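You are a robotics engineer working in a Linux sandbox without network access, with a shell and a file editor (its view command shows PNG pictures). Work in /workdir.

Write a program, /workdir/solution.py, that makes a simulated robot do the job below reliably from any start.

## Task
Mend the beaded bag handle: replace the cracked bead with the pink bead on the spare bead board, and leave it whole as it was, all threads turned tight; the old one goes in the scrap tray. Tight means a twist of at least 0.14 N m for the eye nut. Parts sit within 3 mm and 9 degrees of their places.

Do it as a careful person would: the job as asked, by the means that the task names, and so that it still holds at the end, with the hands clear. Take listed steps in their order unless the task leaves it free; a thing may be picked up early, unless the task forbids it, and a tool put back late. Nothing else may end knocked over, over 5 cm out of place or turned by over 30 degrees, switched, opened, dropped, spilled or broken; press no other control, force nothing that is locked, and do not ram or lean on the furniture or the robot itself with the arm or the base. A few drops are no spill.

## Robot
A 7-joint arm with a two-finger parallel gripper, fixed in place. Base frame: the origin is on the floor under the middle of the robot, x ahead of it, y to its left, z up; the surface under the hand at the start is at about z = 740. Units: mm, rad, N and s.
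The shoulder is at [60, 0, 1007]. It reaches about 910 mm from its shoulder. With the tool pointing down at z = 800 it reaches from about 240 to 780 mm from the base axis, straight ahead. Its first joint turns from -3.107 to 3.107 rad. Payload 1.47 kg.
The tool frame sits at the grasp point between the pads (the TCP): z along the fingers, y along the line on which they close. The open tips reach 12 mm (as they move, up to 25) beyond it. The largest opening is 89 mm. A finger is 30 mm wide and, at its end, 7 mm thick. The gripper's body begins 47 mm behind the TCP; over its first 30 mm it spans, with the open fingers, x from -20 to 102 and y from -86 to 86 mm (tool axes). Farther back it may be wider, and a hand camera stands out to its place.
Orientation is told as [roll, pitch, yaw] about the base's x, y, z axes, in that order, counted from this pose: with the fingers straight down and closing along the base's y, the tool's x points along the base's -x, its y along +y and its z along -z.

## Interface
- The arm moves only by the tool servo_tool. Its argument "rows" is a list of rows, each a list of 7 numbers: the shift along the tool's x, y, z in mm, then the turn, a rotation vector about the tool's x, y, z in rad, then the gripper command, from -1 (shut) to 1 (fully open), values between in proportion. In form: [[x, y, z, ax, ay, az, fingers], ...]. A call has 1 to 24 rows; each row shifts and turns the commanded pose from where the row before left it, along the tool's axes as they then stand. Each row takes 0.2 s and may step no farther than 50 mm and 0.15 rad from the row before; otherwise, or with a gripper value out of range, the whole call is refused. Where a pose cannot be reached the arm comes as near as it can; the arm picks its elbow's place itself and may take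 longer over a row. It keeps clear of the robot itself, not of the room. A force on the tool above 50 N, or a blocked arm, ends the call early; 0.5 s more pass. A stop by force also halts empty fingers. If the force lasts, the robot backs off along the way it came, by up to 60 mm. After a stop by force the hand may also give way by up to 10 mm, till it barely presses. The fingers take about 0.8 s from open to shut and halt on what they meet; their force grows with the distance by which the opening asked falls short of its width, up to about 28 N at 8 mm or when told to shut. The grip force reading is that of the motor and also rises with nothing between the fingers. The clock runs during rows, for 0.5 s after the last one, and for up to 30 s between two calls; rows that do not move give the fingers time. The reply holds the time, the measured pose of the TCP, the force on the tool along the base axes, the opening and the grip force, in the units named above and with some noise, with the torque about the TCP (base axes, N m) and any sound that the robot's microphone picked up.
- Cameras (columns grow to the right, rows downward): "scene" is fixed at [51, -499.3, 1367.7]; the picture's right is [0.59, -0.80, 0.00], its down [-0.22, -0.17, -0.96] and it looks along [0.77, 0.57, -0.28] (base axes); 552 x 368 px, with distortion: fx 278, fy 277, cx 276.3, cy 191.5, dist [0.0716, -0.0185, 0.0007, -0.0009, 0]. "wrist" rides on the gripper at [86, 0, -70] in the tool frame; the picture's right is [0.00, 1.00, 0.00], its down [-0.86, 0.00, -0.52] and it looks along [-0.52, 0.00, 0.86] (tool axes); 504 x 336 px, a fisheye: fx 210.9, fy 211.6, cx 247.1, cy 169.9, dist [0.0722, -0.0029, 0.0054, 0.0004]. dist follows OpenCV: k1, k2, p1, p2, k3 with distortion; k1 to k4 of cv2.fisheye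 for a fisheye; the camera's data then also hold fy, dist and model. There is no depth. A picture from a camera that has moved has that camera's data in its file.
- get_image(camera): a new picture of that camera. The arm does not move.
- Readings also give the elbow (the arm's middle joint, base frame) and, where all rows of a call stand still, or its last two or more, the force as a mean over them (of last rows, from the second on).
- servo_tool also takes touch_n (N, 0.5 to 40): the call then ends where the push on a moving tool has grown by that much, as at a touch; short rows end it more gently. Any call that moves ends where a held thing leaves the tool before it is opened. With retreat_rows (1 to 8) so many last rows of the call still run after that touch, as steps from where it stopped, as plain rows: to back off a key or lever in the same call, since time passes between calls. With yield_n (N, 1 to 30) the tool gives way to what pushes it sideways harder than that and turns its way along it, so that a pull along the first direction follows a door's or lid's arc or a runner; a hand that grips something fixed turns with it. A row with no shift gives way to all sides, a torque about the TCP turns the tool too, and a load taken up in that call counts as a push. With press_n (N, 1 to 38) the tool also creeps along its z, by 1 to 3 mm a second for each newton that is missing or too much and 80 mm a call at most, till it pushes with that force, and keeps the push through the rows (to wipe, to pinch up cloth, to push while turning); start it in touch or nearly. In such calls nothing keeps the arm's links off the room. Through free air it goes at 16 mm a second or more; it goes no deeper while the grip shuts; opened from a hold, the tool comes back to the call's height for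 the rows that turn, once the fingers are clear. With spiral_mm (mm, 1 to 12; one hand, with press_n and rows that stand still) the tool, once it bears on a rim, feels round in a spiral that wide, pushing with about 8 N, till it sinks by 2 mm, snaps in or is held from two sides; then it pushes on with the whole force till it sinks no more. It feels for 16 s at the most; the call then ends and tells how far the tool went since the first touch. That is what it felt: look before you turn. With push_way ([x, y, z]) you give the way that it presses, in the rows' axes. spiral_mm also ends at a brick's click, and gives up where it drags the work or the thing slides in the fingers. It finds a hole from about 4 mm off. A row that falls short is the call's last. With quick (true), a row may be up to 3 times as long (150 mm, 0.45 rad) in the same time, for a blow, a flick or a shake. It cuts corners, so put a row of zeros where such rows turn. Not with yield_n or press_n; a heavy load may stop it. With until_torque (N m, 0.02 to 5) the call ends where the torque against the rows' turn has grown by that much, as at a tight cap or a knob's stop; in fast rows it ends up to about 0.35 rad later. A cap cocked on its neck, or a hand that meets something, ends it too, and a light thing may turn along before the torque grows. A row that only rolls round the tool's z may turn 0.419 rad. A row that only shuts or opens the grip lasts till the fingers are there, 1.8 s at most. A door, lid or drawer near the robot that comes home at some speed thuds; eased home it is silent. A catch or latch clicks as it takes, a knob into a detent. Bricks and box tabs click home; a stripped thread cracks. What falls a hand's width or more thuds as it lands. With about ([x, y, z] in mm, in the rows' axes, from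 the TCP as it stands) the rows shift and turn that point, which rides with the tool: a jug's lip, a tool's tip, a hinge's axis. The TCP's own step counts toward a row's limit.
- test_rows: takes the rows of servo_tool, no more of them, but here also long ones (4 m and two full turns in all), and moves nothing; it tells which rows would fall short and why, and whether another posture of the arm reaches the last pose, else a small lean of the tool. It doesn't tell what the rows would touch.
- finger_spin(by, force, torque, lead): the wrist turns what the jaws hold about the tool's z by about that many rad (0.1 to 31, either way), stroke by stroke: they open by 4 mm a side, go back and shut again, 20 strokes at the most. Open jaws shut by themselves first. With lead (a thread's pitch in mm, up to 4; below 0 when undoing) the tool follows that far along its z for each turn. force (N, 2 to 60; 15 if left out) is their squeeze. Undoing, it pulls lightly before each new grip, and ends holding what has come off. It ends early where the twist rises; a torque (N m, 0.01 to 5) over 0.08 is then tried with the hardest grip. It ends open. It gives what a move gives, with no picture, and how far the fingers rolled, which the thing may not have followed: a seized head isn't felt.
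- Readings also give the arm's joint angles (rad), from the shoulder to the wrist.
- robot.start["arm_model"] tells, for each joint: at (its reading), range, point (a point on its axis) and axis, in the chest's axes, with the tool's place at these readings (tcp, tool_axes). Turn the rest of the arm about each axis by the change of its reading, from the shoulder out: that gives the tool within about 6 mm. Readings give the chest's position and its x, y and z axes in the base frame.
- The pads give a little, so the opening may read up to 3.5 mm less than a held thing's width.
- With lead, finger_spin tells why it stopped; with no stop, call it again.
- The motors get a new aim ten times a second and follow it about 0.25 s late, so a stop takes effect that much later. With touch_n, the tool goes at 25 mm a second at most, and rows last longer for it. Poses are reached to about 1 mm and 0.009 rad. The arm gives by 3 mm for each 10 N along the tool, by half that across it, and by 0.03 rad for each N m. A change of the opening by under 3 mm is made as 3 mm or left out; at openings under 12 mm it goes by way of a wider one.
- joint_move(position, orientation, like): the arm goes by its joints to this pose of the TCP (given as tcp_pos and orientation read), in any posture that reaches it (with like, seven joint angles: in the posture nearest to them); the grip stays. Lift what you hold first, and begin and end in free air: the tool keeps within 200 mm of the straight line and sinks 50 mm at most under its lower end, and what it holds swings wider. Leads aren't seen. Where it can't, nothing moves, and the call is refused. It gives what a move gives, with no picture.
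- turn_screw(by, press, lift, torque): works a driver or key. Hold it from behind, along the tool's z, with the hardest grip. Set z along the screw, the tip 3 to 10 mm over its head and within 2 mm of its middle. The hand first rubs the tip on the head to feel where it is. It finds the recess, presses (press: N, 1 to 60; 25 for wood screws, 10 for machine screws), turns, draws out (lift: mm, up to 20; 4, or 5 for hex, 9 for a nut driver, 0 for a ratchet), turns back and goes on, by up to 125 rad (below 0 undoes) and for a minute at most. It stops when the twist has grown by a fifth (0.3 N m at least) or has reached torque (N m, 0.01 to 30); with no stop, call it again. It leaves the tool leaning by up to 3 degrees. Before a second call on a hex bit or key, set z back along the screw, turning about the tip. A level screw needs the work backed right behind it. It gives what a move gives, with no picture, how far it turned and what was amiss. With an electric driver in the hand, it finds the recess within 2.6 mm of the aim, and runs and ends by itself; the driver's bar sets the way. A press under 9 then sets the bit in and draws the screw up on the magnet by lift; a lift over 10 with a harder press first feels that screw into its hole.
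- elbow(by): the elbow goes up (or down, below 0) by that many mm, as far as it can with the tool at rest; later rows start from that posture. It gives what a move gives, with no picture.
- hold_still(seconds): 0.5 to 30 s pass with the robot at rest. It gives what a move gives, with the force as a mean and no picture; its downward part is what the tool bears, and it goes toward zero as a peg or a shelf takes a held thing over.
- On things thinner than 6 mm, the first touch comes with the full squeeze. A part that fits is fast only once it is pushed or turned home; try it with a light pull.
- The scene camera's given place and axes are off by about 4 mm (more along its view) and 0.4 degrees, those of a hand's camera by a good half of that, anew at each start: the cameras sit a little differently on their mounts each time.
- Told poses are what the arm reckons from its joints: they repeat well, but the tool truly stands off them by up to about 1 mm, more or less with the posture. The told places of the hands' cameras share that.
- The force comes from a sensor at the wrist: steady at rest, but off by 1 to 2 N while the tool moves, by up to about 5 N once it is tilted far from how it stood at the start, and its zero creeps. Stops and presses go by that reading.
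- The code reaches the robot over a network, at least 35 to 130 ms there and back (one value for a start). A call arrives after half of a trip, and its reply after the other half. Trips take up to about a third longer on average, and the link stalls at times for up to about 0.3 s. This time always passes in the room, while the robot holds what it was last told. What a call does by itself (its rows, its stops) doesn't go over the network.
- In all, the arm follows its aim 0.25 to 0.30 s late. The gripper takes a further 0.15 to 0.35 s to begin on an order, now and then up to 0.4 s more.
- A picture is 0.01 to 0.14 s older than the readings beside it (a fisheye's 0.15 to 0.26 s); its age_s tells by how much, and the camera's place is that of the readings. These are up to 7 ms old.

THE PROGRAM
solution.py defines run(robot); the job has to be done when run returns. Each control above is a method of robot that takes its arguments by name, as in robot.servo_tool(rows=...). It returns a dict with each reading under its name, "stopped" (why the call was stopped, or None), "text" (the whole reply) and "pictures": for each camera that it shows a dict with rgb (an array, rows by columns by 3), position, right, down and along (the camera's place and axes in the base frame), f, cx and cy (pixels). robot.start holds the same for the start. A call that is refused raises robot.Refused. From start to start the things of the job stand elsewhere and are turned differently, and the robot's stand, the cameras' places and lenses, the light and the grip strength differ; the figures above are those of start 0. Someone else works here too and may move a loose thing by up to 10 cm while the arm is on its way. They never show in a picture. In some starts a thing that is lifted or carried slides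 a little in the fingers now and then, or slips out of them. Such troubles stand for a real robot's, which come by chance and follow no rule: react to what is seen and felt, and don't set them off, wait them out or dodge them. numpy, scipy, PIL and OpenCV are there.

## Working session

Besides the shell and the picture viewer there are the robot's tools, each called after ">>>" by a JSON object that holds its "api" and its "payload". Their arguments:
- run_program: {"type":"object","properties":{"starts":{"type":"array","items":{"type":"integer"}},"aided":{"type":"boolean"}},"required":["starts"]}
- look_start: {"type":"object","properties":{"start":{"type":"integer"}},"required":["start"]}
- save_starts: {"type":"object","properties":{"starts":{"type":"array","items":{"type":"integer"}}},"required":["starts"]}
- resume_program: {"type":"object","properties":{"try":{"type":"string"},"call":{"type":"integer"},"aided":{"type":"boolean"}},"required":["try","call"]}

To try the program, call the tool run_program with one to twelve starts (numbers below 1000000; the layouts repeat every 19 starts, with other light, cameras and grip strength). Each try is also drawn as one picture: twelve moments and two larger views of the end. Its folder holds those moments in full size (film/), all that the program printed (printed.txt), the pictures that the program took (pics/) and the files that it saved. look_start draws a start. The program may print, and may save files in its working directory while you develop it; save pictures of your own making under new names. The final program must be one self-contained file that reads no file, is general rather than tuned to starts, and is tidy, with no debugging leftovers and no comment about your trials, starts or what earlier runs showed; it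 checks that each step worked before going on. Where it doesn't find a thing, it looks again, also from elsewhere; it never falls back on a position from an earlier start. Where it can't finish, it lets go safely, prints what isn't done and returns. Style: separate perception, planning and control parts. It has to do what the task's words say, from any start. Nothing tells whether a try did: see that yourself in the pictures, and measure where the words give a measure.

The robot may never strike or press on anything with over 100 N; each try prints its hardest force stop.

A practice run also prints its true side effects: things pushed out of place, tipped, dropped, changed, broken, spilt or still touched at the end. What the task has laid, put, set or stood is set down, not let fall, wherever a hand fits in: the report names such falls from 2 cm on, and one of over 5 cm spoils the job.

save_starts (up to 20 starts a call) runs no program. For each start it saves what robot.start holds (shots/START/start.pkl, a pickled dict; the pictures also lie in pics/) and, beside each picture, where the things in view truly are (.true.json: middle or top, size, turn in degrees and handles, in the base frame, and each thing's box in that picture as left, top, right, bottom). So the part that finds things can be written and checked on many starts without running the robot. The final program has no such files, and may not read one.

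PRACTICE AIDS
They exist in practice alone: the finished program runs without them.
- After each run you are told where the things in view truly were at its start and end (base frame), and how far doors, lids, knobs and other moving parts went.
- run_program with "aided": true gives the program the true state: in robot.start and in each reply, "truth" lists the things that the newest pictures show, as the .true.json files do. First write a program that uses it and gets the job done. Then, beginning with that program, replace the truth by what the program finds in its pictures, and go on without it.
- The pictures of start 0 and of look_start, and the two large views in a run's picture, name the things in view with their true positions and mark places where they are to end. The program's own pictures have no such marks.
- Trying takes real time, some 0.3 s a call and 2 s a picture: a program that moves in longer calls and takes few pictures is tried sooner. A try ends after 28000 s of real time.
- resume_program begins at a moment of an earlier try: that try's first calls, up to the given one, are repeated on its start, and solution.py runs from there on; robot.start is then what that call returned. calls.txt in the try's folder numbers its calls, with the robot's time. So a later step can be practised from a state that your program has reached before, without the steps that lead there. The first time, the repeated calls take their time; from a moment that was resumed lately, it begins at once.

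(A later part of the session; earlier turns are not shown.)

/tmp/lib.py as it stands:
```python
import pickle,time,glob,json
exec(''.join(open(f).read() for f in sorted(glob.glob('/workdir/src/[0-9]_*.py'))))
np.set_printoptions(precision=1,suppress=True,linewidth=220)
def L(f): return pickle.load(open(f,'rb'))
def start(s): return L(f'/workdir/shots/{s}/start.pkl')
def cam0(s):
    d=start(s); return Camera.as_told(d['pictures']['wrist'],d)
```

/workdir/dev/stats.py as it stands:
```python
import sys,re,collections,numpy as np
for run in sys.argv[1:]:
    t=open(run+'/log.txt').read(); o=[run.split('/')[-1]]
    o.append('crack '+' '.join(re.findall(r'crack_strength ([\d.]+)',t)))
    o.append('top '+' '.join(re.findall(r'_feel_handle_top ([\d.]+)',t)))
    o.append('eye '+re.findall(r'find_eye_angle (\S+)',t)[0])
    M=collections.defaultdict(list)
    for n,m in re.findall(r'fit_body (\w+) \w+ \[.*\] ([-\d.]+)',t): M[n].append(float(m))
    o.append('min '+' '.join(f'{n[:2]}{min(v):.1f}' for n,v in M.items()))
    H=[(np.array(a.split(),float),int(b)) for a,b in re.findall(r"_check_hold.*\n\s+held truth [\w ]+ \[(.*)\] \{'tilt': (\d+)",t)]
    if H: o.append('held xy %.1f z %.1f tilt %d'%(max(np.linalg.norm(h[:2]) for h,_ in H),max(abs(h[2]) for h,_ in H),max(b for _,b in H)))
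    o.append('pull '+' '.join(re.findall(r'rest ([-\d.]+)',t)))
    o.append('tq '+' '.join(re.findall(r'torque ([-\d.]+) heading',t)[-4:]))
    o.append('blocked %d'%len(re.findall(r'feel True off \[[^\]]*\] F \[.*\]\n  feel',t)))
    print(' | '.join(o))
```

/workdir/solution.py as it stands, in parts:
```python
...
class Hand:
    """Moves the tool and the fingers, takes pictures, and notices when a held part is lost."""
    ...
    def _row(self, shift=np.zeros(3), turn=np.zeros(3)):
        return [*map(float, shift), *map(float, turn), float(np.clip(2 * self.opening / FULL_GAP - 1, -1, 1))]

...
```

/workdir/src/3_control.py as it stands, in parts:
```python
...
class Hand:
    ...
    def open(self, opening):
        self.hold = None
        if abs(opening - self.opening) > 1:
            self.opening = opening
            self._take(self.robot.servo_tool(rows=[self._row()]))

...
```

>>> {"api": "run_program", "payload": {"starts": [191,193,195,196,198,199,201,205,207,208,204,206], "aided": true}}

```text
start 191: the program ran to its end; ended at 752 s after 430 calls; force stops 0; side effects: none; picture: runs/016_start191/film.png
truly, at the start (base frame, mm): teal bead middle [600.0, 200.0, 789.0], turned -90.0 degrees; pink bead middle [559.0, 129.0, 752.0], turned -136.0 degrees; cream bead middle [600.0, 200.0, 848.0], turned -90.0 degrees; pink bead middle [600.0, 200.0, 885.0], turned -90.0 degrees; teal bead middle [600.0, 200.0, 907.0], turned -90.0 degrees; eye nut middle [600.0, 200.0, 935.0], turned -90.0 degrees; cracked bead middle [600.0, 200.0, 811.0], turned -90.0 degrees; scrap tray top [708.0, 59.0, 744.0], turned 98.0 degrees; blue bead middle [610.0, -90.0, 762.0], turned -90.0 degrees; spare bead board middle [610.0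, -30.0, 751.0], turned -90.0 degrees; red bead middle [610.0, 30.0, 764.0], turned -90.0 degrees
truly, at the end (base frame, mm): teal bead middle [600.0, 200.0, 789.0], turned -91.0 degrees; pink bead middle [600.0, 201.0, 811.0], turned 137.0 degrees; cream bead middle [600.0, 200.0, 848.0], turned -90.0 degrees; pink bead middle [600.0, 200.0, 885.0], turned -92.0 degrees; teal bead middle [600.0, 201.0, 907.0], turned -92.0 degrees; eye nut middle [600.0, 200.0, 935.0], turned -90.0 degrees; cracked bead middle [709.0, 61.0, 756.0], turned -93.0 degrees; scrap tray top [708.0, 59.0, 744.0], turned 98.0 degrees; red bead middle [610.0, 30.0, 764.0], turned -90.0 degrees; spare bead board middle [610.0, -30.0, 751.0], turned -90.0 degrees; blue bead middle [610.0, -90.0, 762.0], turned -90.0 degrees; scrap tray middle [708.0, 59.0, 752.0], turned 98.0 degrees
the eye nut is tight at 0.21 N m
the handle is mended

start 193: the program ran to its end; ended at 769 s after 415 calls; force stops 0; side effects: none; picture: runs/016_start193/film.png
truly, at the start (base frame, mm): teal bead middle [600.0, 250.0, 789.0], turned -90.0 degrees; pink bead middle [676.0, 36.0, 752.0], turned 110.0 degrees; cream bead middle [600.0, 250.0, 848.0], turned -90.0 degrees; pink bead middle [600.0, 250.0, 885.0], turned -90.0 degrees; teal bead middle [600.0, 250.0, 907.0], turned -90.0 degrees; eye nut middle [600.0, 250.0, 935.0], turned -90.0 degrees; cracked bead middle [600.0, 250.0, 811.0], turned -90.0 degrees; scrap tray top [705.0, 142.0, 744.0], turned 104.0 degrees
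truly, at the end (base frame, mm): teal bead middle [600.0, 250.0, 789.0], turned -91.0 degrees; pink bead middle [600.0, 250.0, 811.0], turned 11.0 degrees; cream bead middle [600.0, 250.0, 848.0], turned -92.0 degrees; pink bead middle [600.0, 250.0, 885.0], turned -80.0 degrees; teal bead middle [600.0, 250.0, 907.0], turned -93.0 degrees; eye nut middle [600.0, 250.0, 935.0], turned -92.0 degrees; cracked bead middle [706.0, 140.0, 756.0], turned -10.0 degrees; scrap tray top [705.0, 142.0, 744.0], turned 104.0 degrees; red bead middle [610.0, 80.0, 764.0], turned -90.0 degrees; spare bead board middle [610.0, 20.0, 751.0], turned -90.0 degrees; blue bead middle [610.0, -40.0, 762.0], turned -90.0 degrees; scrap tray middle [705.0, 142.0, 752.0], turned 104.0 degrees
the eye nut is tight at 0.21 N m
the handle is mended

start 195: the program ran to its end; ended at 743 s after 401 calls; force stops 0; side effects: none; picture: runs/016_start195/film.png
truly, at the start (base frame, mm): pink bead middle [516.0, 204.0, 752.0], turned 27.0 degrees; cream bead middle [550.0, 150.0, 848.0], turned -90.0 degrees; pink bead middle [550.0, 150.0, 885.0], turned -90.0 degrees; teal bead middle [550.0, 150.0, 907.0], turned -90.0 degrees; eye nut middle [550.0, 150.0, 935.0], turned -90.0 degrees; cracked bead middle [550.0, 150.0, 811.0], turned -90.0 degrees; scrap tray top [659.0, 35.0, 744.0], turned -106.0 degrees
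truly, at the end (base frame, mm): pink bead middle [550.0, 150.0, 811.0], turned 20.0 degrees; cream bead middle [550.0, 150.0, 848.0], turned -92.0 degrees; pink bead middle [550.0, 150.0, 885.0], turned 150.0 degrees; teal bead middle [550.0, 150.0, 907.0], turned -102.0 degrees; eye nut middle [550.0, 150.0, 935.0], turned -90.0 degrees; cracked bead middle [661.0, 36.0, 756.0], turned -142.0 degrees; scrap tray top [659.0, 35.0, 744.0], turned -106.0 degrees; red bead middle [560.0, -20.0, 764.0], turned -90.0 degrees; spare bead board middle [560.0, -80.0, 751.0], turned -90.0 degrees; scrap tray middle [659.0, 35.0, 752.0], turned -106.0 degrees; blue bead middle [560.0, -140.0, 762.0], turned -90.0 degrees; bead tray middle [590.0, 390.0, 746.0], turned -90.0 degrees
the eye nut is tight at 0.23 N m
the handle is mended

start 196: the program ran to its end; ended at 713 s after 398 calls; force stops 0; side effects: handle rod tipped; handle rod was pushed out of place; handle nut is still touched; picture: runs/016_start196/film.png
truly, at the start (base frame, mm): teal bead middle [650.0, 200.0, 789.0], turned -90.0 degrees; pink bead middle [756.0, 108.0, 752.0], turned -136.0 degrees; cream bead middle [650.0, 200.0, 848.0], turned -90.0 degrees; pink bead middle [650.0, 200.0, 885.0], turned -90.0 degrees; teal bead middle [650.0, 200.0, 907.0], turned -90.0 degrees; eye nut middle [650.0, 200.0, 935.0], turned -90.0 degrees; cracked bead middle [650.0, 200.0, 811.0], turned -90.0 degrees; scrap tray top [770.0, -30.0, 744.0], turned -90.0 degrees
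truly, at the end (base frame, mm): teal bead middle [680.0, 80.0, 755.0], turned -118.0 degrees; pink bead middle [661.0, 90.0, 754.0], turned 61.0 degrees; spacer bead middle [646.0, 98.0, 754.0], turned -118.0 degrees; cream bead middle [628.0, 108.0, 755.0], turned -119.0 degrees; spacer bead middle [610.0, 118.0, 754.0], turned -118.0 degrees; pink bead middle [596.0, 126.0, 754.0], turned -118.0 degrees; teal bead middle [576.0, 137.0, 754.0], turned -119.0 degrees; eye nut middle [548.0, 152.0, 754.0], turned -17.0 degrees; cracked bead middle [771.0, -28.0, 756.0], turned -109.0 degrees; scrap tray top [770.0, -30.0, 744.0], turned -90.0 degrees; handle rod middle [636.0, 104.0, 755.0], turned -119.0 degrees; red bead middle [660.0, 30.0, 764.0], turned -90.0 degrees; spare bead board middle [660.0, -30.0, 751.0], turned -90.0 degrees; blue bead middle [660.0, -90.0, 762.0], turned -90.0 degrees; scrap tray middle [770.0, -30.0, 752.0], turned -90.0 degrees; bead tray middle [690.0, 440.0, 746.0], turned -90.0 degrees
setback: the eye nut does not go onto the rod
setback: the eye nut did not come down on the floor of its place
setback: the eye nut did not come down on the floor of its place
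setback: the eye nut did not come down on the floor of its place
giving up: the hand could not be freed
setback: the eye nut did not come down on the floor of its place
setback: the eye nut did not come down on the floor of its place
setback: the eye nut did not come down on the floor of its place
could not stand clear: the hand could not be freed
not done: screw on and tighten the eye nut

start 198: the program ran to its end; ended at 773 s after 437 calls; force stops 0; side effects: none; picture: runs/016_start198/film.png
truly, at the start (base frame, mm): teal bead middle [550.0, 250.0, 789.0], turned -90.0 degrees; pink bead middle [651.0, 184.0, 752.0], turned -153.0 degrees; cream bead middle [550.0, 250.0, 848.0], turned -90.0 degrees; pink bead middle [550.0, 250.0, 885.0], turned -90.0 degrees; teal bead middle [550.0, 250.0, 907.0], turned -90.0 degrees; eye nut middle [550.0, 250.0, 935.0], turned -90.0 degrees; cracked bead middle [550.0, 250.0, 811.0], turned -90.0 degrees; scrap tray top [670.0, 20.0, 744.0], turned -90.0 degrees
truly, at the end (base frame, mm): teal bead middle [550.0, 250.0, 789.0], turned -91.0 degrees; pink bead middle [550.0, 250.0, 811.0], turned 123.0 degrees; cream bead middle [550.0, 249.0, 848.0], turned -92.0 degrees; pink bead middle [550.0, 250.0, 885.0], turned -80.0 degrees; teal bead middle [550.0, 250.0, 907.0], turned -93.0 degrees; eye nut middle [550.0, 250.0, 935.0], turned -91.0 degrees; cracked bead middle [672.0, 21.0, 756.0], turned -113.0 degrees; scrap tray top [670.0, 20.0, 744.0], turned -90.0 degrees; red bead middle [560.0, 80.0, 764.0], turned -90.0 degrees; spare bead board middle [560.0, 20.0, 751.0], turned -90.0 degrees; blue bead middle [560.0, -40.0, 762.0], turned -90.0 degrees
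setback: the eye nut slipped out of the fingers
the eye nut is tight at 0.23 N m
the handle is mended

start 199: the program ran to its end; ended at 735 s after 418 calls; force stops 0; side effects: none; picture: runs/016_start199/film.png
truly, at the start (base frame, mm): teal bead middle [550.0, 300.0, 789.0], turned -90.0 degrees; pink bead middle [485.0, 344.0, 752.0], turned 8.0 degrees; cream bead middle [550.0, 300.0, 848.0], turned -90.0 degrees; pink bead middle [550.0, 300.0, 885.0], turned -90.0 degrees; teal bead middle [550.0, 300.0, 907.0], turned -90.0 degrees; eye nut middle [550.0, 300.0, 935.0], turned -90.0 degrees; cracked bead middle [550.0, 300.0, 811.0], turned -90.0 degrees; scrap tray top [670.0, 70.0, 744.0], turned -90.0 degrees; red bead middle [560.0, 130.0, 764.0], turned -90.0 degrees; spare bead board middle [560.0, 70.0, 751.0], turned -90.0 degrees; blue bead middle [560.0, 10.0, 762.0], turned -90.0 degrees
truly, at the end (base frame, mm): teal bead middle [550.0, 300.0, 789.0], turned -91.0 degrees; pink bead middle [550.0, 300.0, 811.0], turned 1.0 degrees; cream bead middle [550.0, 300.0, 848.0], turned -90.0 degrees; pink bead middle [550.0, 300.0, 885.0], turned -80.0 degrees; teal bead middle [550.0, 301.0, 907.0], turned -91.0 degrees; eye nut middle [550.0, 300.0, 935.0], turned -89.0 degrees; cracked bead middle [671.0, 72.0, 756.0], turned -112.0 degrees; scrap tray top [670.0, 70.0, 744.0], turned -90.0 degrees; red bead middle [560.0, 130.0, 764.0], turned -90.0 degrees; spare bead board middle [560.0, 70.0, 751.0], turned -90.0 degrees; blue bead middle [560.0, 10.0, 762.0], turned -90.0 degrees
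the eye nut is tight at 0.22 N m
the handle is mended

start 201: the program ran to its end; ended at 748 s after 413 calls; force stops 0; side effects: none; picture: runs/016_start201/film.png
truly, at the start (base frame, mm): teal bead middle [600.0, 250.0, 789.0], turned -90.0 degrees; pink bead middle [515.0, 241.0, 752.0], turned -165.0 degrees; cream bead middle [600.0, 250.0, 848.0], turned -90.0 degrees; pink bead middle [600.0, 250.0, 885.0], turned -90.0 degrees; teal bead middle [600.0, 250.0, 907.0], turned -90.0 degrees; eye nut middle [600.0, 250.0, 935.0], turned -90.0 degrees; cracked bead middle [600.0, 250.0, 811.0], turned -90.0 degrees; scrap tray top [720.0, 20.0, 744.0], turned -90.0 degrees; red bead middle [610.0, 80.0, 764.0], turned -90.0 degrees
truly, at the end (base frame, mm): teal bead middle [600.0, 250.0, 789.0], turned -90.0 degrees; pink bead middle [600.0, 251.0, 811.0], turned -168.0 degrees; cream bead middle [600.0, 250.0, 848.0], turned -91.0 degrees; pink bead middle [600.0, 250.0, 885.0], turned -91.0 degrees; teal bead middle [600.0, 251.0, 907.0], turned -91.0 degrees; eye nut middle [600.0, 250.0, 935.0], turned -88.0 degrees; cracked bead middle [721.0, 20.0, 756.0], turned -111.0 degrees; scrap tray top [720.0, 20.0, 744.0], turned -90.0 degrees; red bead middle [610.0, 80.0, 764.0], turned -90.0 degrees; spare bead board middle [610.0, 20.0, 751.0], turned -90.0 degrees; blue bead middle [610.0, -40.0, 762.0], turned -90.0 degrees
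the eye nut is tight at 0.22 N m
the handle is mended

start 205: the program ran to its end; ended at 726 s after 422 calls; force stops 0; side effects: none; picture: runs/016_start205/film.png
truly, at the start (base frame, mm): teal bead middle [600.0, 150.0, 789.0], turned -90.0 degrees; pink bead middle [518.0, 31.0, 752.0], turned -11.0 degrees; cream bead middle [600.0, 150.0, 848.0], turned -90.0 degrees; pink bead middle [600.0, 150.0, 885.0], turned -90.0 degrees; teal bead middle [600.0, 150.0, 907.0], turned -90.0 degrees; eye nut middle [600.0, 150.0, 935.0], turned -90.0 degrees; cracked bead middle [600.0, 150.0, 811.0], turned -90.0 degrees; scrap tray top [704.0, -81.0, 744.0], turned -71.0 degrees
truly, at the end (base frame, mm): teal bead middle [600.0, 150.0, 789.0], turned -91.0 degrees; pink bead middle [600.0, 150.0, 811.0], turned -1.0 degrees; cream bead middle [600.0, 150.0, 848.0], turned -92.0 degrees; pink bead middle [600.0, 150.0, 885.0], turned -103.0 degrees; teal bead middle [600.0, 151.0, 907.0], turned -91.0 degrees; eye nut middle [600.0, 150.0, 935.0], turned -92.0 degrees; cracked bead middle [704.0, -83.0, 756.0], turned -19.0 degrees; scrap tray top [704.0, -81.0, 744.0], turned -71.0 degrees; red bead middle [610.0, -20.0, 764.0], turned -90.0 degrees; spare bead board middle [610.0, -80.0, 751.0], turned -90.0 degrees; blue bead middle [610.0, -140.0, 762.0], turned -90.0 degrees
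the eye nut is tight at 0.24 N m
the handle is mended

start 207: the program ran to its end; ended at 717 s after 408 calls; force stops 0; side effects: none; picture: runs/016_start207/film.png
truly, at the start (base frame, mm): teal bead middle [550.0, 150.0, 789.0], turned -90.0 degrees; pink bead middle [474.0, 88.0, 752.0], turned -34.0 degrees; cream bead middle [550.0, 150.0, 848.0], turned -90.0 degrees; pink bead middle [550.0, 150.0, 885.0], turned -90.0 degrees; teal bead middle [550.0, 150.0, 907.0], turned -90.0 degrees; eye nut middle [550.0, 150.0, 935.0], turned -90.0 degrees; cracked bead middle [550.0, 150.0, 811.0], turned -90.0 degrees; scrap tray top [649.0, 52.0, 744.0], turned -81.0 degrees; bead tray middle [590.0, 390.0, 746.0], turned -90.0 degrees; red bead middle [560.0, -20.0, 764.0], turned -90.0 degrees
truly, at the end (base frame, mm): teal bead middle [550.0, 151.0, 789.0], turned -91.0 degrees; pink bead middle [550.0, 150.0, 811.0], turned -31.0 degrees; cream bead middle [550.0, 150.0, 848.0], turned -101.0 degrees; pink bead middle [550.0, 150.0, 885.0], turned 144.0 degrees; teal bead middle [550.0, 150.0, 907.0], turned -95.0 degrees; eye nut middle [550.0, 150.0, 935.0], turned -89.0 degrees; cracked bead middle [650.0, 52.0, 756.0], turned -140.0 degrees; scrap tray top [649.0, 52.0, 744.0], turned -81.0 degrees; red bead middle [560.0, -20.0, 764.0], turned -90.0 degrees; scrap tray middle [649.0, 52.0, 752.0], turned -81.0 degrees; spare bead board middle [560.0, -80.0, 751.0], turned -90.0 degrees; blue bead middle [560.0, -140.0, 762.0], turned -90.0 degrees; bead tray middle [590.0, 390.0, 746.0], turned -90.0 degrees
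the eye nut is tight at 0.23 N m
the handle is mended

start 208: the program ran to its end; ended at 758 s after 424 calls; force stops 0; side effects: none; picture: runs/016_start208/film.png
truly, at the start (base frame, mm): teal bead middle [550.0, 250.0, 789.0], turned -90.0 degrees; pink bead middle [651.0, 183.0, 752.0], turned -77.0 degrees; cream bead middle [550.0, 250.0, 848.0], turned -90.0 degrees; pink bead middle [550.0, 250.0, 885.0], turned -90.0 degrees; teal bead middle [550.0, 250.0, 907.0], turned -90.0 degrees; eye nut middle [550.0, 250.0, 935.0], turned -90.0 degrees; cracked bead middle [550.0, 250.0, 811.0], turned -90.0 degrees; scrap tray top [455.0, 95.0, 744.0], turned 86.0 degrees
truly, at the end (base frame, mm): pink bead middle [550.0, 250.0, 811.0], turned -162.0 degrees; cream bead middle [550.0, 250.0, 848.0], turned -94.0 degrees; pink bead middle [550.0, 250.0, 885.0], turned -93.0 degrees; teal bead middle [550.0, 250.0, 907.0], turned -91.0 degrees; eye nut middle [550.0, 250.0, 935.0], turned -88.0 degrees; cracked bead middle [456.0, 95.0, 756.0], turned -103.0 degrees; scrap tray top [455.0, 95.0, 744.0], turned 86.0 degrees; scrap tray middle [455.0, 95.0, 752.0], turned 86.0 degrees; red bead middle [560.0, 80.0, 764.0], turned -90.0 degrees; spare bead board middle [560.0, 20.0, 751.0], turned -90.0 degrees; blue bead middle [560.0, -40.0, 762.0], turned -90.0 degrees
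the eye nut is tight at 0.21 N m
the handle is mended

start 204: the program ran to its end; ended at 774 s after 422 calls; force stops 0; side effects: none; picture: runs/016_start204/film.png
truly, at the start (base frame, mm): teal bead middle [566.0, -424.0, 789.0], turned -135.0 degrees; pink bead middle [403.0, -504.0, 752.0], turned 151.0 degrees; cream bead middle [566.0, -424.0, 848.0], turned -135.0 degrees; pink bead middle [566.0, -424.0, 885.0], turned -135.0 degrees; teal bead middle [566.0, -424.0, 907.0], turned -135.0 degrees; eye nut middle [566.0, -424.0, 935.0], turned -135.0 degrees; cracked bead middle [566.0, -424.0, 811.0], turned -135.0 degrees; scrap tray top [508.0, -637.0, 744.0], turned 61.0 degrees
truly, at the end (base frame, mm): teal bead middle [566.0, -425.0, 789.0], turned -136.0 degrees; pink bead middle [566.0, -425.0, 811.0], turned 165.0 degrees; cream bead middle [566.0, -424.0, 848.0], turned -136.0 degrees; spacer bead middle [566.0, -425.0, 868.0], turned -123.0 degrees; pink bead middle [565.0, -425.0, 885.0], turned -121.0 degrees; teal bead middle [566.0, -424.0, 907.0], turned -148.0 degrees; eye nut middle [566.0, -425.0, 935.0], turned -137.0 degrees; cracked bead middle [507.0, -638.0, 756.0], turned -58.0 degrees; scrap tray top [508.0, -637.0, 744.0], turned 61.0 degrees; red bead middle [452.0, -552.0, 764.0], turned -135.0 degrees
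setback: the arm fell short of a pose
setback: the arm fell short of a pose
the eye nut is tight at 0.22 N m
the handle is mended

start 206: the program ran to its end; ended at 746 s after 423 calls; force stops 0; side effects: none; picture: runs/016_start206/film.png
truly, at the start (base frame, mm): teal bead middle [600.0, 200.0, 789.0], turned -90.0 degrees; pink bead middle [590.0, 104.0, 753.0], turned -57.0 degrees; cream bead middle [600.0, 200.0, 848.0], turned -90.0 degrees; pink bead middle [600.0, 200.0, 885.0], turned -90.0 degrees; teal bead middle [600.0, 200.0, 907.0], turned -90.0 degrees; eye nut middle [600.0, 200.0, 935.0], turned -90.0 degrees; cracked bead middle [600.0, 200.0, 811.0], turned -90.0 degrees; scrap tray top [720.0, -30.0, 744.0], turned -90.0 degrees; red bead middle [518.0, 105.0, 764.0], turned -51.0 degrees; spare bead board middle [555.0, 58.0, 751.0], turned -51.0 degrees; blue bead middle [593.0, 11.0, 762.0], turned -51.0 degrees
truly, at the end (base frame, mm): teal bead middle [600.0, 200.0, 789.0], turned -91.0 degrees; pink bead middle [600.0, 200.0, 811.0], turned 93.0 degrees; cream bead middle [600.0, 200.0, 848.0], turned -92.0 degrees; pink bead middle [600.0, 200.0, 885.0], turned -91.0 degrees; teal bead middle [600.0, 200.0, 907.0], turned -92.0 degrees; eye nut middle [600.0, 200.0, 935.0], turned -86.0 degrees; cracked bead middle [722.0, -31.0, 756.0], turned -110.0 degrees; scrap tray top [720.0, -30.0, 744.0], turned -90.0 degrees; red bead middle [518.0, 105.0, 764.0], turned -51.0 degrees; spare bead board middle [555.0, 58.0, 751.0], turned -51.0 degrees; blue bead middle [593.0, 11.0, 762.0], turned -51.0 degrees
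the eye nut is tight at 0.22 N m
the handle is mended
```

```bash
cd /workdir; python3 dev/stats.py runs/016_*; echo; awk '/=== teal bead _thread/{f=1} f' runs/016_start196/log.txt | cut -c1-220 | head -80
```

```text
016_start191 | crack 0.213 0.060 | top 953.16 952.86 | eye 91 | min ey1.5 pi2.3 sp2.8 cr1.4 te2.3 | held xy 1.6 z 0.6 tilt 1 | pull -3.14 -0.56 -0.74 -0.76 -2.49 | tq 0.08 0.12 0.18 0.21 | blocked 1
016_start193 | crack 0.119 0.026 | top 952.66 952.76 | eye 89 | min ey1.7 pi2.3 sp2.6 cr1.1 te2.1 | held xy 2.0 z 0.8 tilt 1 | pull -2.46 -0.27 -0.3 -0.73 -2.29 | tq 0.11 0.15 0.19 0.2 | blocked 0
016_start195 | crack 0.215 0.020 | top 952.77 952.76 | eye 91 | min ey1.6 pi2.4 sp2.7 cr1.2 te2.4 | held xy 1.4 z 0.6 tilt 1 | pull -2.22 -0.62 -0.76 -0.18 -2.05 | tq 0.08 0.12 0.16 0.24 | blocked 0
016_start196 | crack 0.172 0.027 | top 952.56 | eye 90 | min ey1.5 pi2.3 sp2.7 cr1.2 te2.3 | held xy 1.6 z 2.8 tilt 1 | pull -2.15 -0.58 -0.61 -0.29 | tq  | blocked 7
016_start198 | crack 0.160 0.025 | top 952.86 952.86 | eye 91 | min ey1.6 pi2.3 sp2.7 cr1.2 te2.1 | held xy 1.9 z 0.4 tilt 1 | pull -2.56 -0.49 -0.42 -0.64 -2.2 | tq 0.1 0.15 0.2 0.24 | blocked 0
016_start199 | crack 0.142 0.023 | top 952.36 952.06 | eye 91 | min ey1.4 pi2.3 sp2.6 cr1.2 te2.1 | held xy 1.1 z 1.5 tilt 1 | pull -2.03 -0.25 -0.38 -0.14 -2.08 | tq 0.1 0.15 0.18 0.22 | blocked 0
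016_start201 | crack 0.144 0.069 | top 952.46 952.26 | eye 91 | min ey1.4 pi2.1 sp2.6 cr1.2 te2.1 | held xy 1.6 z 1.0 tilt 1 | pull -2.69 -0.54 -0.71 0.22 -1.49 | tq 0.07 0.11 0.16 0.2 | blocked 0
016_start204 | crack 0.169 0.022 | top 953.06 953.16 | eye 46 | min ey1.4 pi2.3 sp2.6 cr1.1 te2.1 | held xy 1.9 z 3.7 tilt 1 | pull -2.41 -0.75 -0.58 -0.61 -2.27 | tq 0.1 0.15 0.18 0.23 | blocked 1
016_start205 | crack 0.202 0.032 | top 951.86 951.96 | eye 91 | min ey1.5 pi2.4 sp2.8 cr1.2 te2.4 | held xy 2.0 z 1.9 tilt 1 | pull -2.55 0.03 -0.31 -0.56 -2.21 | tq 0.12 0.17 0.19 0.24 | blocked 2
016_start206 | crack 0.153 0.026 | top 952.96 952.46 | eye 92 | min ey1.5 pi1.6 sp2.5 cr1.2 te2.0 | held xy 1.2 z 0.4 tilt 180 | pull -2.5 -0.5 -0.56 -0.74 -2.47 | tq 0.06 0.07 0.11 0.2 | blocked 0
016_start207 | crack 0.107 0.029 | top 952.46 952.26 | eye 93 | min ey1.6 pi2.2 sp2.5 cr1.2 te2.0 | held xy 1.4 z 0.9 tilt 1 | pull -2.35 -0.47 -0.47 -0.43 -1.78 | tq 0.06 0.1 0.13 0.22 | blocked 0
016_start208 | crack 0.188 0.036 | top 952.76 952.66 | eye 92 | min ey1.5 pi2.5 sp2.8 cr1.3 te2.4 | held xy 1.7 z 0.7 tilt 1 | pull -2.13 -0.27 -0.4 -0.87 -2.05 | tq 0.1 0.16 0.2 0.22 | blocked 0

  _carry === teal bead _thread t=573.2
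LOOK 34 _inspect/look_from/_look2 t=579.3 tcp=[522.8, 165.0, 816.4] q=[ 0.2  0.3  0.3  2.4 -1.5  0.8  2.4]
  find_eye_angle 155
  recognise eye nut [531.4 161.4] floor 740 lying False 155 | truth eye nut err [ 0.4 -0.6] z 758.0 yaw 151.0 tilt 0
  pick swing -0.73 tilt 0.00 ready True
LOOK 35 _take_from_table/_pick/_look2 t=588.8 tcp=[531.1, 160.7, 783.9] q=[ 0.2  0.4  0.1  2.1 -0.1  0.6  0.8]
  fit_body eye nut [ 0.3 -0.3] 1.52
LOOK 36 _screw_on/_check_hold/_look2 t=600.0 tcp=[650.7, 199.8, 983.2] q=[ 0.1  0.6  0.4  1.2 -0.2  1.4 -1.6]
   held truth eye nut [ 0.4  0.  -2.8] {'tilt': 0, 'yaw': -61.0}
  fit_body eye nut [-1.2  2.2] 1.71
  rest -0.29
  feel True off [-0.1  0.1  6. ] F [0.2, 0.2, 0.4]
  feel True off [-0.4  0.1  5.8] F [0.3, 0.3, 0.3]
  feel True off [0.6 0.3 6.2] F [0.3, -0.1, 0.4]
  feel True off [0.3 0.3 6.2] F [0.3, -0.3, 0.5]
  feel True off [-0.2 -0.   6.2] F [0.8, -0.1, 0.5]
  feel True off [0.3 0.3 6.1] F [0.4, 0.6, 0.4]
  feel True off [0.1 0.  6.2] F [0.2, 0.9, 0.3]
  feel True off [-0.4 -0.3  6.2] F [0.0, 0.6, 0.3]
  feel True off [-0.  -0.2  6.3] F [0.2, -0.4, 0.0]
  feel True off [-0.3 -0.4  6.3] F [0.5, -0.5, 0.5]
  feel True off [0.7 0.3 6.2] F [0.4, 0.3, 0.4]
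  feel True off [-0.1 -0.   6.1] F [0.8, 0.8, -0.1]
  feel True off [0.4 0.5 6.2] F [0.6, 1.0, -0.2]
  feel True off [-0.1  0.3  6.4] F [0.4, 0.7, -2.0]
  feel True off [-0.5 -0.1  6.4] F [0.1, 0.4, -1.6]
  _slip_over_tip raised Setback('the eye nut does not go onto the rod')
  _carry raised Setback('the eye nut does not go onto the rod')
  _set_down None
  _set_down [530.2 161.9] floor 740 swing -0.80 tilt -0.00 lying False
  _set_down None
  _set_down [530.2 161.9] floor 740 swing -0.80 tilt -0.00 lying False
  _set_down None
  _set_down [530.2 161.9] floor 740 swing -0.80 tilt -0.00 lying False
  _set_down None
  _set_down [530.2 161.9] floor 740 swing -0.80 tilt -0.00 lying False
  _set_down None
  _set_down [530.2 161.9] floor 740 swing -0.80 tilt -0.00 lying False
  _set_down None
  _set_down [530.2 161.9] floor 740 swing -0.80 tilt -0.00 lying False
```

```bash
cd /workdir; grep -n -B6 -A6 "fell short" runs/016_start204/log.txt | cut -c1-200 | head -70
```

```text
97-LOOK 24 _thread/_check_hold/_look2 t=462.4 tcp=[564.8, -415.3, 975.0] q=[-0.6  0.3  0.1  1.8 -1.1  0.7  1.6]
98-   held truth cream bead [ 0.   0.2 -3.7] {'tilt': 1, 'yaw': -134.0}
99-  fit_body cream bead [-0.8  0. ] 1.09
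100-  _slip_over_tip in at 914.2
101-  feel True off [ 0.4 -0.5  7.2] F [0.8, 0.6, 0.5]
102-  feel True off [ 0.6 -0.5  7.2] F [0.5, 0.4, 0.9]
103:  feel raised Setback('the arm fell short of a pose')
104:  _carry raised Setback('the arm fell short of a pose')
105:  move raised Setback('the arm fell short of a pose')
106-LOOK 25 _pinch_on_rod/look_from/_look2 t=481.6 tcp=[565.3, -417.5, 977.7] q=[-0.6  0.3  0.1  1.8 -1.1  0.7  1.6]
107-  fit_rod_tip [ 566.7 -425.1] 0.91 | truth pink bead err [ 0.7 -0.1] z 811.0 yaw 166.0 tilt 0
108-  shut_on True 31.8 of 32.0
109-  feel True off [1.  0.1 3.9] F [0.7, 0.5, 1.2]
110-  _carry === cream bead _thread t=495.6
111-LOOK 26 _inspect/look_from/_look2 t=502.3 tcp=[720.1, -256.6, 819.1] q=[-0.4  0.8  0.1  1.6 -1.4  0.7  1.9]
```

```bash
cd /workdir; for r in 196 198 199 204 205; do echo "== $r"; grep -A1 "^LOOK" runs/016_start$r/log.txt | grep "held truth" | sed 's/   held truth //' | tr '\n' ';'; echo; grep -B1 "_carry ===" runs/016_start$r/log.txt | grep -o "off \[[^]]*\]" | tr '\n' ' '; echo; done; grep -n "46[5-9]\.\|47[0-9]\." runs/016_start204/calls.txt | cut -c1-260 | head -14
```

```text
== 196
cracked bead [-0.8  1.   1. ] {'tilt': 32, 'yaw': -93.0};pink bead [-0.1  0.7  0.8] {'tilt': 0, 'yaw': 142.0};spacer bead [-1.   0.   0.6] {'tilt': 1, 'yaw': -101.0};cream bead [-1.   0.3  0.1] {'tilt': 1, 'yaw': -89.0};spacer bead [-0.2 -0.4  0.5] {'tilt': 0, 'yaw': -100.0};pink bead [-0.9  0.6  0.2] {'tilt': 0, 'yaw': -89.0};teal bead [-1.5  0.5  0.8] {'tilt': 1, 'yaw': -89.0};eye nut [ 0.4  0.  -2.8] {'tilt': 0, 'yaw': -61.0};
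off [ 0.8 -0.4  5.3] off [ 0.2 -0.2  5. ] off [-0.1  0.2  5.1] off [-0.4  0.8  5.3] off [-0.1  0.4  5.1] off [ 0.1 -0.3  5.2] off [0.6 0.2 4. ] off [-0.  -0.1  4.2] off [ 0.4 -0.2  4. ] off [-0.   0.1  3.9] off [1.  0.1 4.1] off [0.4 0.4 3.5] 
== 198
cracked bead [-1.2  0.1  0.2] {'tilt': 32, 'yaw': -96.0};pink bead [ 0.  -0.5  0.4] {'tilt': 0, 'yaw': 124.0};spacer bead [-1.6  1.1  0.1] {'tilt': 1, 'yaw': -90.0};cream bead [-1.1  0.8 -0.2] {'tilt': 0, 'yaw': -89.0};spacer bead [-1.1  0.4  0. ] {'tilt': 0, 'yaw': -90.0};pink bead [-0.7  0.2  0.1] {'tilt': 0, 'yaw': -78.0};teal bead [-0.5  0.5 -0.3] {'tilt': 0, 'yaw': -90.0};eye nut [-0.2 -0.1  0.4] {'tilt': 0, 'yaw': -61.0};
off [0.1 0.2 7.9] off [0.1 0.  5.6] off [-0.  -0.1  5.2] off [-0.2  0.8  5.2] off [ 0.9 -0.1  5.1] off [-0.6  0.5  5.2] off [ 0.6 -0.3  4.1] off [ 0.8 -0.3  3.9] off [ 0.  -0.2  3.8] off [ 0.3 -0.   3.6] off [0.6 0.4 3.6] off [0.4 0.  3.8] 
== 199
cracked bead [-1.1  0.9  0.9] {'tilt': 32, 'yaw': -94.0};pink bead [-1.   0.2  1.5] {'tilt': 0, 'yaw': 2.0};spacer bead [ 0.1 -0.3  0.7] {'tilt': 1, 'yaw': -89.0};cream bead [-1.1  0.2  0.8] {'tilt': 0, 'yaw': -88.0};spacer bead [-0.3  0.2  1.2] {'tilt': 0, 'yaw': -100.0};pink bead [-0.9  0.4  1.1] {'tilt': 0, 'yaw': -78.0};teal bead [-0.4  0.8  1.3] {'tilt': 1, 'yaw': -89.0};eye nut [-0.5  0.4  1.1] {'tilt': 0, 'yaw': -60.0};
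off [0.5 0.4 5.3] off [-0.   1.   5.9] off [ 0.  -0.   5.6] off [-0.5  0.   5.6] off [-0.4  0.8  5.5] off [-0.6  0.8  5.5] off [ 0.5 -0.1  3.1] off [0.8 0.5 3.7] off [1.1 0.2 3.6] off [-0.   0.4  2.9] off [0.  0.  3.5] off [0.3 0.1 3.3] 
== 204
cracked bead [0.  0.2 0.4] {'tilt': 32, 'yaw': -134.0};pink bead [-0.3  0.4 -0.3] {'tilt': 0, 'yaw': 166.0};spacer bead [-0.3 -0.2 -0.1] {'tilt': 0, 'yaw': -141.0};cream bead [ 0.   0.2 -3.7] {'tilt': 1, 'yaw': -134.0};spacer bead [-0.3 -0.9  0.2] {'tilt': 1, 'yaw': -123.0};pink bead [-0.4  0.5 -0.2] {'tilt': 0, 'yaw': -118.0};teal bead [-0.4 -0.6 -0.3] {'tilt': 0, 'yaw': -146.0};eye nut [-0.8 -1.7 -0.6] {'tilt': 0, 'yaw': -106.0};
off [ 0.1 -0.5  5. ] off [-0.3  0.1  5.5] off [ 0.3 -1.   5.2] off [ 0.8 -0.1  5.4] off [0.8 0.  5.2] off [ 0.2 -0.1  5. ] off [-0.1 -0.6  4.2] off [ 0.1 -1.   4.1] off [1.  0.1 3.9] off [0.6 0.4 3.7] off [ 0.3 -0.6  3.9] off [0.1 0.2 3.8] 
== 205
cracked bead [0.7 0.  1.9] {'tilt': 32, 'yaw': -95.0};pink bead [0.3 0.8 1.9] {'tilt': 0, 'yaw': 0.0};spacer bead [0.9 1.1 1.6] {'tilt': 0, 'yaw': -91.0};cream bead [0.8 1.2 1.3] {'tilt': 0, 'yaw': -91.0};spacer bead [0.5 1.5 1.6] {'tilt': 0, 'yaw': -101.0};pink bead [-1.2  1.1  1. ] {'tilt': 1, 'yaw': -102.0};teal bead [0.8 0.9 1.5] {'tilt': 1, 'yaw': -90.0};eye nut [ 1.9 -0.7  1.4] {'tilt': 0, 'yaw': -60.0};
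off [-0.5 -0.2  5.4] off [0.4 1.  5.1] off [-0.5  0.2  5.2] off [-0.   0.3  5.2] off [-0.3 -0.1  5. ] off [-0.3 -0.1  5.1] off [ 0.8 -0.5  3.6] off [ 0.4 -0.5  3.9] off [ 0.6 -0.1  4.1] off [0.1 0.6 3.5] off [0.4 0.3 3.5] off [0.7 0.  3.3] 
243:243 466.5 s servo_tool
244:244 470.3 s servo_tool
245:245 471.9 s servo_tool
246:246 473.6 s servo_tool
247:247 475.3 s servo_tool
248:248 476.9 s servo_tool
249:249 478.4 s servo_tool
250:250 479.2 s servo_tool
```

```bash
cd /workdir; grep -n -B8 -A22 "slipped" runs/016_start198/log.txt | cut -c1-180 | head -60
```

```text
137-  feel True off [0.4 0.  3.8] F [0.1, -0.2, 0.7]
138-  _carry === teal bead _thread t=560.0
139-LOOK 34 _inspect/look_from/_look2 t=566.0 tcp=[543.8, 408.2, 820.5] q=[ 0.9  0.6 -0.1  1.8 -1.3  0.7  2.1]
140-  find_eye_angle 170
141-  recognise eye nut [551.9 407. ] floor 744 lying False 170 | truth eye nut err [0.9 0. ] z 762.0 yaw 171.0 tilt 0
142-  pick swing -0.81 tilt 0.00 ready True
143-LOOK 35 _take_from_table/_pick/_look2 t=574.9 tcp=[551.8, 407.2, 787.4] q=[ 0.6  0.8  0.2  1.4 -0.1  0.9  0.9]
144-  fit_body eye nut [-0.5  0.3] 1.60
145:  _take raised Setback('the eye nut slipped out of the fingers')
146:  move raised Setback('the eye nut slipped out of the fingers')
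147:  _carry raised Setback('the eye nut slipped out of the fingers')
148-LOOK 36 overview/look_from/_look2 t=590.4 tcp=[492.4, 318.8, 1050.3] q=[ 0.4  0.   0.3  1.8 -0.2  1.1  0.7]
149-LOOK 37 _inspect/look_from/_look2 t=600.3 tcp=[562.0, 348.6, 815.8] q=[ 0.8  1.   0.1  1.  -0.8  1.6  2.3]
150-  find_eye_angle 46
151-  recognise eye nut [563.8 338.9] floor 740 lying False 46 | truth eye nut err [ 0.8 -0.1] z 758.0 yaw -134.0 tilt 0
152-  pick swing 0.26 tilt 0.00 ready True
153-LOOK 38 _take_from_table/_pick/_look2 t=613.7 tcp=[564.0, 338.9, 784.0] q=[ 0.3  0.7  0.4  1.6 -0.3  0.9 -0. ]
154-  fit_body eye nut [-0.3  1. ] 1.69
155-LOOK 39 _screw_on/_check_hold/_look2 t=621.8 tcp=[550.1, 249.2, 982.7] q=[-0.   0.3  0.6  1.7 -0.2  1.2 -1.5]
156-   held truth eye nut [-0.2 -0.1  0.4] {'tilt': 0, 'yaw': -61.0}
157-  fit_body eye nut [-0.8  1. ] 1.62
158-  rest -0.64
159-  feel True off [-0.3  0.1  2.7] F [-0.5, 0.0, 0.4]
160-  _slip_over_tip in at 922.6
161-  rest -2.2
162-  _comes_free False empty -0.14 turns 5.49
163-  torque 0.01 heading 114
164-  _take STOP stopped in row 16: the torque grew by the amount asked; the commanded pose is now the measured one 
165-  torque -0.03 heading -57
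166-  torque 0.08 heading -66
167-  torque 0.1 heading -74
168-  torque 0.15 heading -83
169-  torque 0.2 heading -91
```

```bash
cd /workdir; cp solution.py /tmp/solution_debug_016.py; cat > dev/exp_push.py <<'E'

def run(robot):
    h = Hand(robot); h.opening = 0.0
    print(robot.start["text"][:600])
    p = h.pose
    for force in (9.0,):
        rows=[]
        ax=p.axes
        r = robot.servo_tool(rows=[h._row(ax.T@np.array([0,0,-1.44]))]*5, touch_n=force)
        print(r["text"][:700])
    r=robot.hold_still(seconds=0.5); print(r["text"][:500])
E
cat src/[0-9]_*.py dev/exp_push.py > solution.py
```

```text
(no output)
```

>>> {"api": "resume_program", "payload": {"try": "016_start204", "call": 247}}

```text
start 204: the program crashed; ended at 475 s after 0 calls; force stops 0; side effects: handle bead3 is still touched; picture: runs/017_start204/film.png
truly, at the start (base frame, mm): teal bead middle [566.0, -424.0, 789.0], turned -135.0 degrees; pink bead middle [403.0, -504.0, 752.0], turned 151.0 degrees; cream bead middle [566.0, -424.0, 848.0], turned -135.0 degrees; pink bead middle [566.0, -424.0, 885.0], turned -135.0 degrees; teal bead middle [566.0, -424.0, 907.0], turned -135.0 degrees; eye nut middle [566.0, -424.0, 935.0], turned -135.0 degrees; cracked bead middle [566.0, -424.0, 811.0], turned -135.0 degrees; scrap tray top [508.0, -637.0, 744.0], turned 61.0 degrees
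truly, at the end (base frame, mm): teal bead middle [566.0, -425.0, 789.0], turned -135.0 degrees; pink bead middle [567.0, -426.0, 811.0], turned 166.0 degrees; cream bead middle [567.0, -425.0, 848.0], turned -135.0 degrees; pink bead middle [724.0, -343.0, 756.0], turned -107.0 degrees; eye nut middle [486.0, -364.0, 758.0], turned 97.0 degrees; cracked bead middle [507.0, -638.0, 756.0], turned -58.0 degrees; scrap tray top [508.0, -637.0, 744.0], turned 61.0 degrees; handle rod middle [567.0, -425.0, 839.0], turned -135.0 degrees; red bead middle [452.0, -552.0, 764.0], turned -135.0 degrees; scrap tray middle [508.0, -637.0, 752.0], turned 61.0 degrees; spare bead board middle [410.0, -594.0, 751.0], turned -135.0 degrees; bead tray middle [764.0, -283.0, 746.0], turned -135.0 degrees; blue bead middle [368.0, -636.0, 762.0], turned -135.0 degrees; leaflet middle [862.0, -568.0, 873.0], turned -143.0 degrees
Traceback (most recent call last):
  File "solution.py", line 1656, in run
    h = Hand(robot); h.opening = 0.0
  File "solution.py", line 1011, in __init__
    self.camera = Camera.as_told(robot.start["pictures"]["wrist"], robot.start)
                                 ~~~~~~~~~~~~~~~~~~~~~~~^^^^^^^^^
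KeyError: 'wrist'
```

```bash
cd /workdir; cat > solution.py <<'E'
import numpy as np
from scipy.spatial.transform import Rotation
def run(robot):
    s=robot.start
    def show(r): print({k:r[k] for k in ("time","tcp_pos","orientation","contact_force","finger_gap","stopped")})
    show(s)
    ax=Rotation.from_euler("xyz", s["orientation"]).as_matrix() @ np.diag([-1.,1,-1])
    d=ax.T@np.array([0,0,-1.44])
    r = robot.servo_tool(rows=[[*map(float,d),0,0,0,-1]]*5, touch_n=9.0); show(r)
    show(robot.hold_still(seconds=0.5))
E
sed -n 244,252p runs/016_start204/calls.txt
```

```text
244 470.3 s servo_tool
245 471.9 s servo_tool
246 473.6 s servo_tool
247 475.3 s servo_tool
248 476.9 s servo_tool
249 478.4 s servo_tool
250 479.2 s servo_tool
251 480.5 s servo_tool
252 481.6 s hold_still
```

>>> {"api": "resume_program", "payload": {"try": "016_start204", "call": 247}}

```text
start 204: the program ran to its end; ended at 478 s after 2 calls; force stops 0; side effects: handle bead3 is still touched; picture: runs/018_start204/film.png
truly, at the start (base frame, mm): teal bead middle [566.0, -424.0, 789.0], turned -135.0 degrees; pink bead middle [403.0, -504.0, 752.0], turned 151.0 degrees; cream bead middle [566.0, -424.0, 848.0], turned -135.0 degrees; pink bead middle [566.0, -424.0, 885.0], turned -135.0 degrees; teal bead middle [566.0, -424.0, 907.0], turned -135.0 degrees; eye nut middle [566.0, -424.0, 935.0], turned -135.0 degrees; cracked bead middle [566.0, -424.0, 811.0], turned -135.0 degrees; scrap tray top [508.0, -637.0, 744.0], turned 61.0 degrees
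truly, at the end (base frame, mm): teal bead middle [566.0, -424.0, 789.0], turned -135.0 degrees; pink bead middle [565.0, -425.0, 811.0], turned 166.0 degrees; cream bead middle [566.0, -424.0, 848.0], turned -135.0 degrees; pink bead middle [724.0, -343.0, 756.0], turned -107.0 degrees; eye nut middle [486.0, -364.0, 758.0], turned 97.0 degrees; cracked bead middle [507.0, -638.0, 756.0], turned -58.0 degrees; scrap tray top [508.0, -637.0, 744.0], turned 61.0 degrees; handle rod middle [566.0, -424.0, 839.0], turned -135.0 degrees; red bead middle [452.0, -552.0, 764.0], turned -135.0 degrees; scrap tray middle [508.0, -637.0, 752.0], turned 61.0 degrees; spare bead board middle [410.0, -594.0, 751.0], turned -135.0 degrees; bead tray middle [764.0, -283.0, 746.0], turned -135.0 degrees; blue bead middle [368.0, -636.0, 762.0], turned -135.0 degrees; leaflet middle [862.0, -568.0, 873.0], turned -143.0 degrees
{'time': 475.3, 'tcp_pos': [566.3, -416.4, 869.5], 'orientation': [-0.012, 0.822, 1.69], 'contact_force': [-1.2, 1.5, 9.3], 'finger_gap': 31.8, 'stopped': None}
{'time': 477.2, 'tcp_pos': [566.3, -415.8, 869.1], 'orientation': [-0.014, 0.822, 1.687], 'contact_force': [0.5, 0.6, 1.6], 'finger_gap': 31.8, 'stopped': "stopped in row 5: the force on the tool changed by as much as was asked; the commanded pose now lies on the row's line, as far along as the tool got"}
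{'time': 478.3, 'tcp_pos': [565.1, -415.4, 869.3], 'orientation': [-0.016, 0.822, 1.687], 'contact_force': [0.8, 0.3, 2.6], 'finger_gap': 31.8, 'stopped': None}
```

```bash
cd /workdir; python3 - <<'E'
import re,glob,numpy as np
A=[];B=[];C=[]
for f in sorted(glob.glob('runs/01[456]_*/log.txt')):
    r=[];n=0
    for l in open(f):
        m=re.match(r'\s+rest ([-\d.]+)',l)
        if m: r.append(float(m[1]))
        m=re.match(r'\s+_comes_free (\w+) empty ([-\d.e]+) turns ([\d.]+)',l)
        if m:
            e=float(m[2]); 
            if m[1]=='True': B.append([round(e-x,2) for x in r[-2:]]); n=1
            elif n==0: A.append(round(e-r[-1],2))
            else: C.append(round(e-r[-1],2))
            r=[]
print('unscrew threaded',sorted(A)); print('free',sorted(B)); print('screw-on threaded',sorted(C))
E
grep -h "LOOK.*find_cracked" runs/016_start201/log.txt runs/016_start191/log.txt runs/016_start207/log.txt| cut -c1-60; python3 dev/show.py /tmp/cr.png 3 3 190,90,330,230 runs/016_start201:3,4 runs/016_start191:3,4 runs/016_start207:3,4
```

```text
unscrew threaded [2.03, 2.04, 2.07, 2.13, 2.18, 2.19, 2.2, 2.22, 2.23, 2.24, 2.3, 2.34, 2.35, 2.39, 2.45, 2.46, 2.49, 2.7, 2.75, 2.77, 2.78, 3.11]
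free [[0.09, 0.33], [0.17, 0.17], [0.19, 0.53], [0.33, 0.39], [0.36, 0.36], [0.37, 0.55], [0.4, 0.53], [0.41, 0.37], [0.41, 0.58], [0.45, 0.55], [0.5, 0.53], [0.54, 0.4], [0.56, 0.68], [0.57, 0.7], [0.59, 0.7], [0.6, 0.53], [0.65, 0.69], [0.66, 0.8], [0.68, 0.71], [0.72, 0.36], [0.76, 0.59]]
screw-on threaded [1.68, 1.85, 1.97, 2.02, 2.06, 2.06, 2.15, 2.16, 2.17, 2.21, 2.22, 2.23, 2.23, 2.3, 2.32, 2.37, 2.39, 2.44, 2.45, 2.57]
LOOK 3 find_cracked_bead/look_from/_look2 t=40.4 tcp=[483.6,
LOOK 4 find_cracked_bead/look_from/_look2 t=43.3 tcp=[484.8,
LOOK 4 find_cracked_bead/look_from/_look2 t=40.5 tcp=[480.2,
LOOK 5 find_cracked_bead/look_from/_look2 t=43.2 tcp=[480.6,
LOOK 4 find_cracked_bead/look_from/_look2 t=43.2 tcp=[446.9,
LOOK 5 find_cracked_bead/look_from/_look2 t=45.9 tcp=[446.3,Traceback (most recent call last):
  File "/workdir/dev/show.py", line 10, in <module>
    d=L(f'/workdir/runs/{run}/snap_{int(i):03d}.pkl'); v=View(Camera(*d['camera']),d['pic'],d)
  File "<string>", line 4, in L
FileNotFoundError: [Errno 2] No such file or directory: '/workdir/runs/runs/016_start201/snap_003.pkl'
```

```bash
cd /workdir; python3 dev/show.py /tmp/cr.png 2 2 110,40,390,200 016_start201:3,4 016_start191:4,5 016_start207:4,5
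```

```text
(no output)
```

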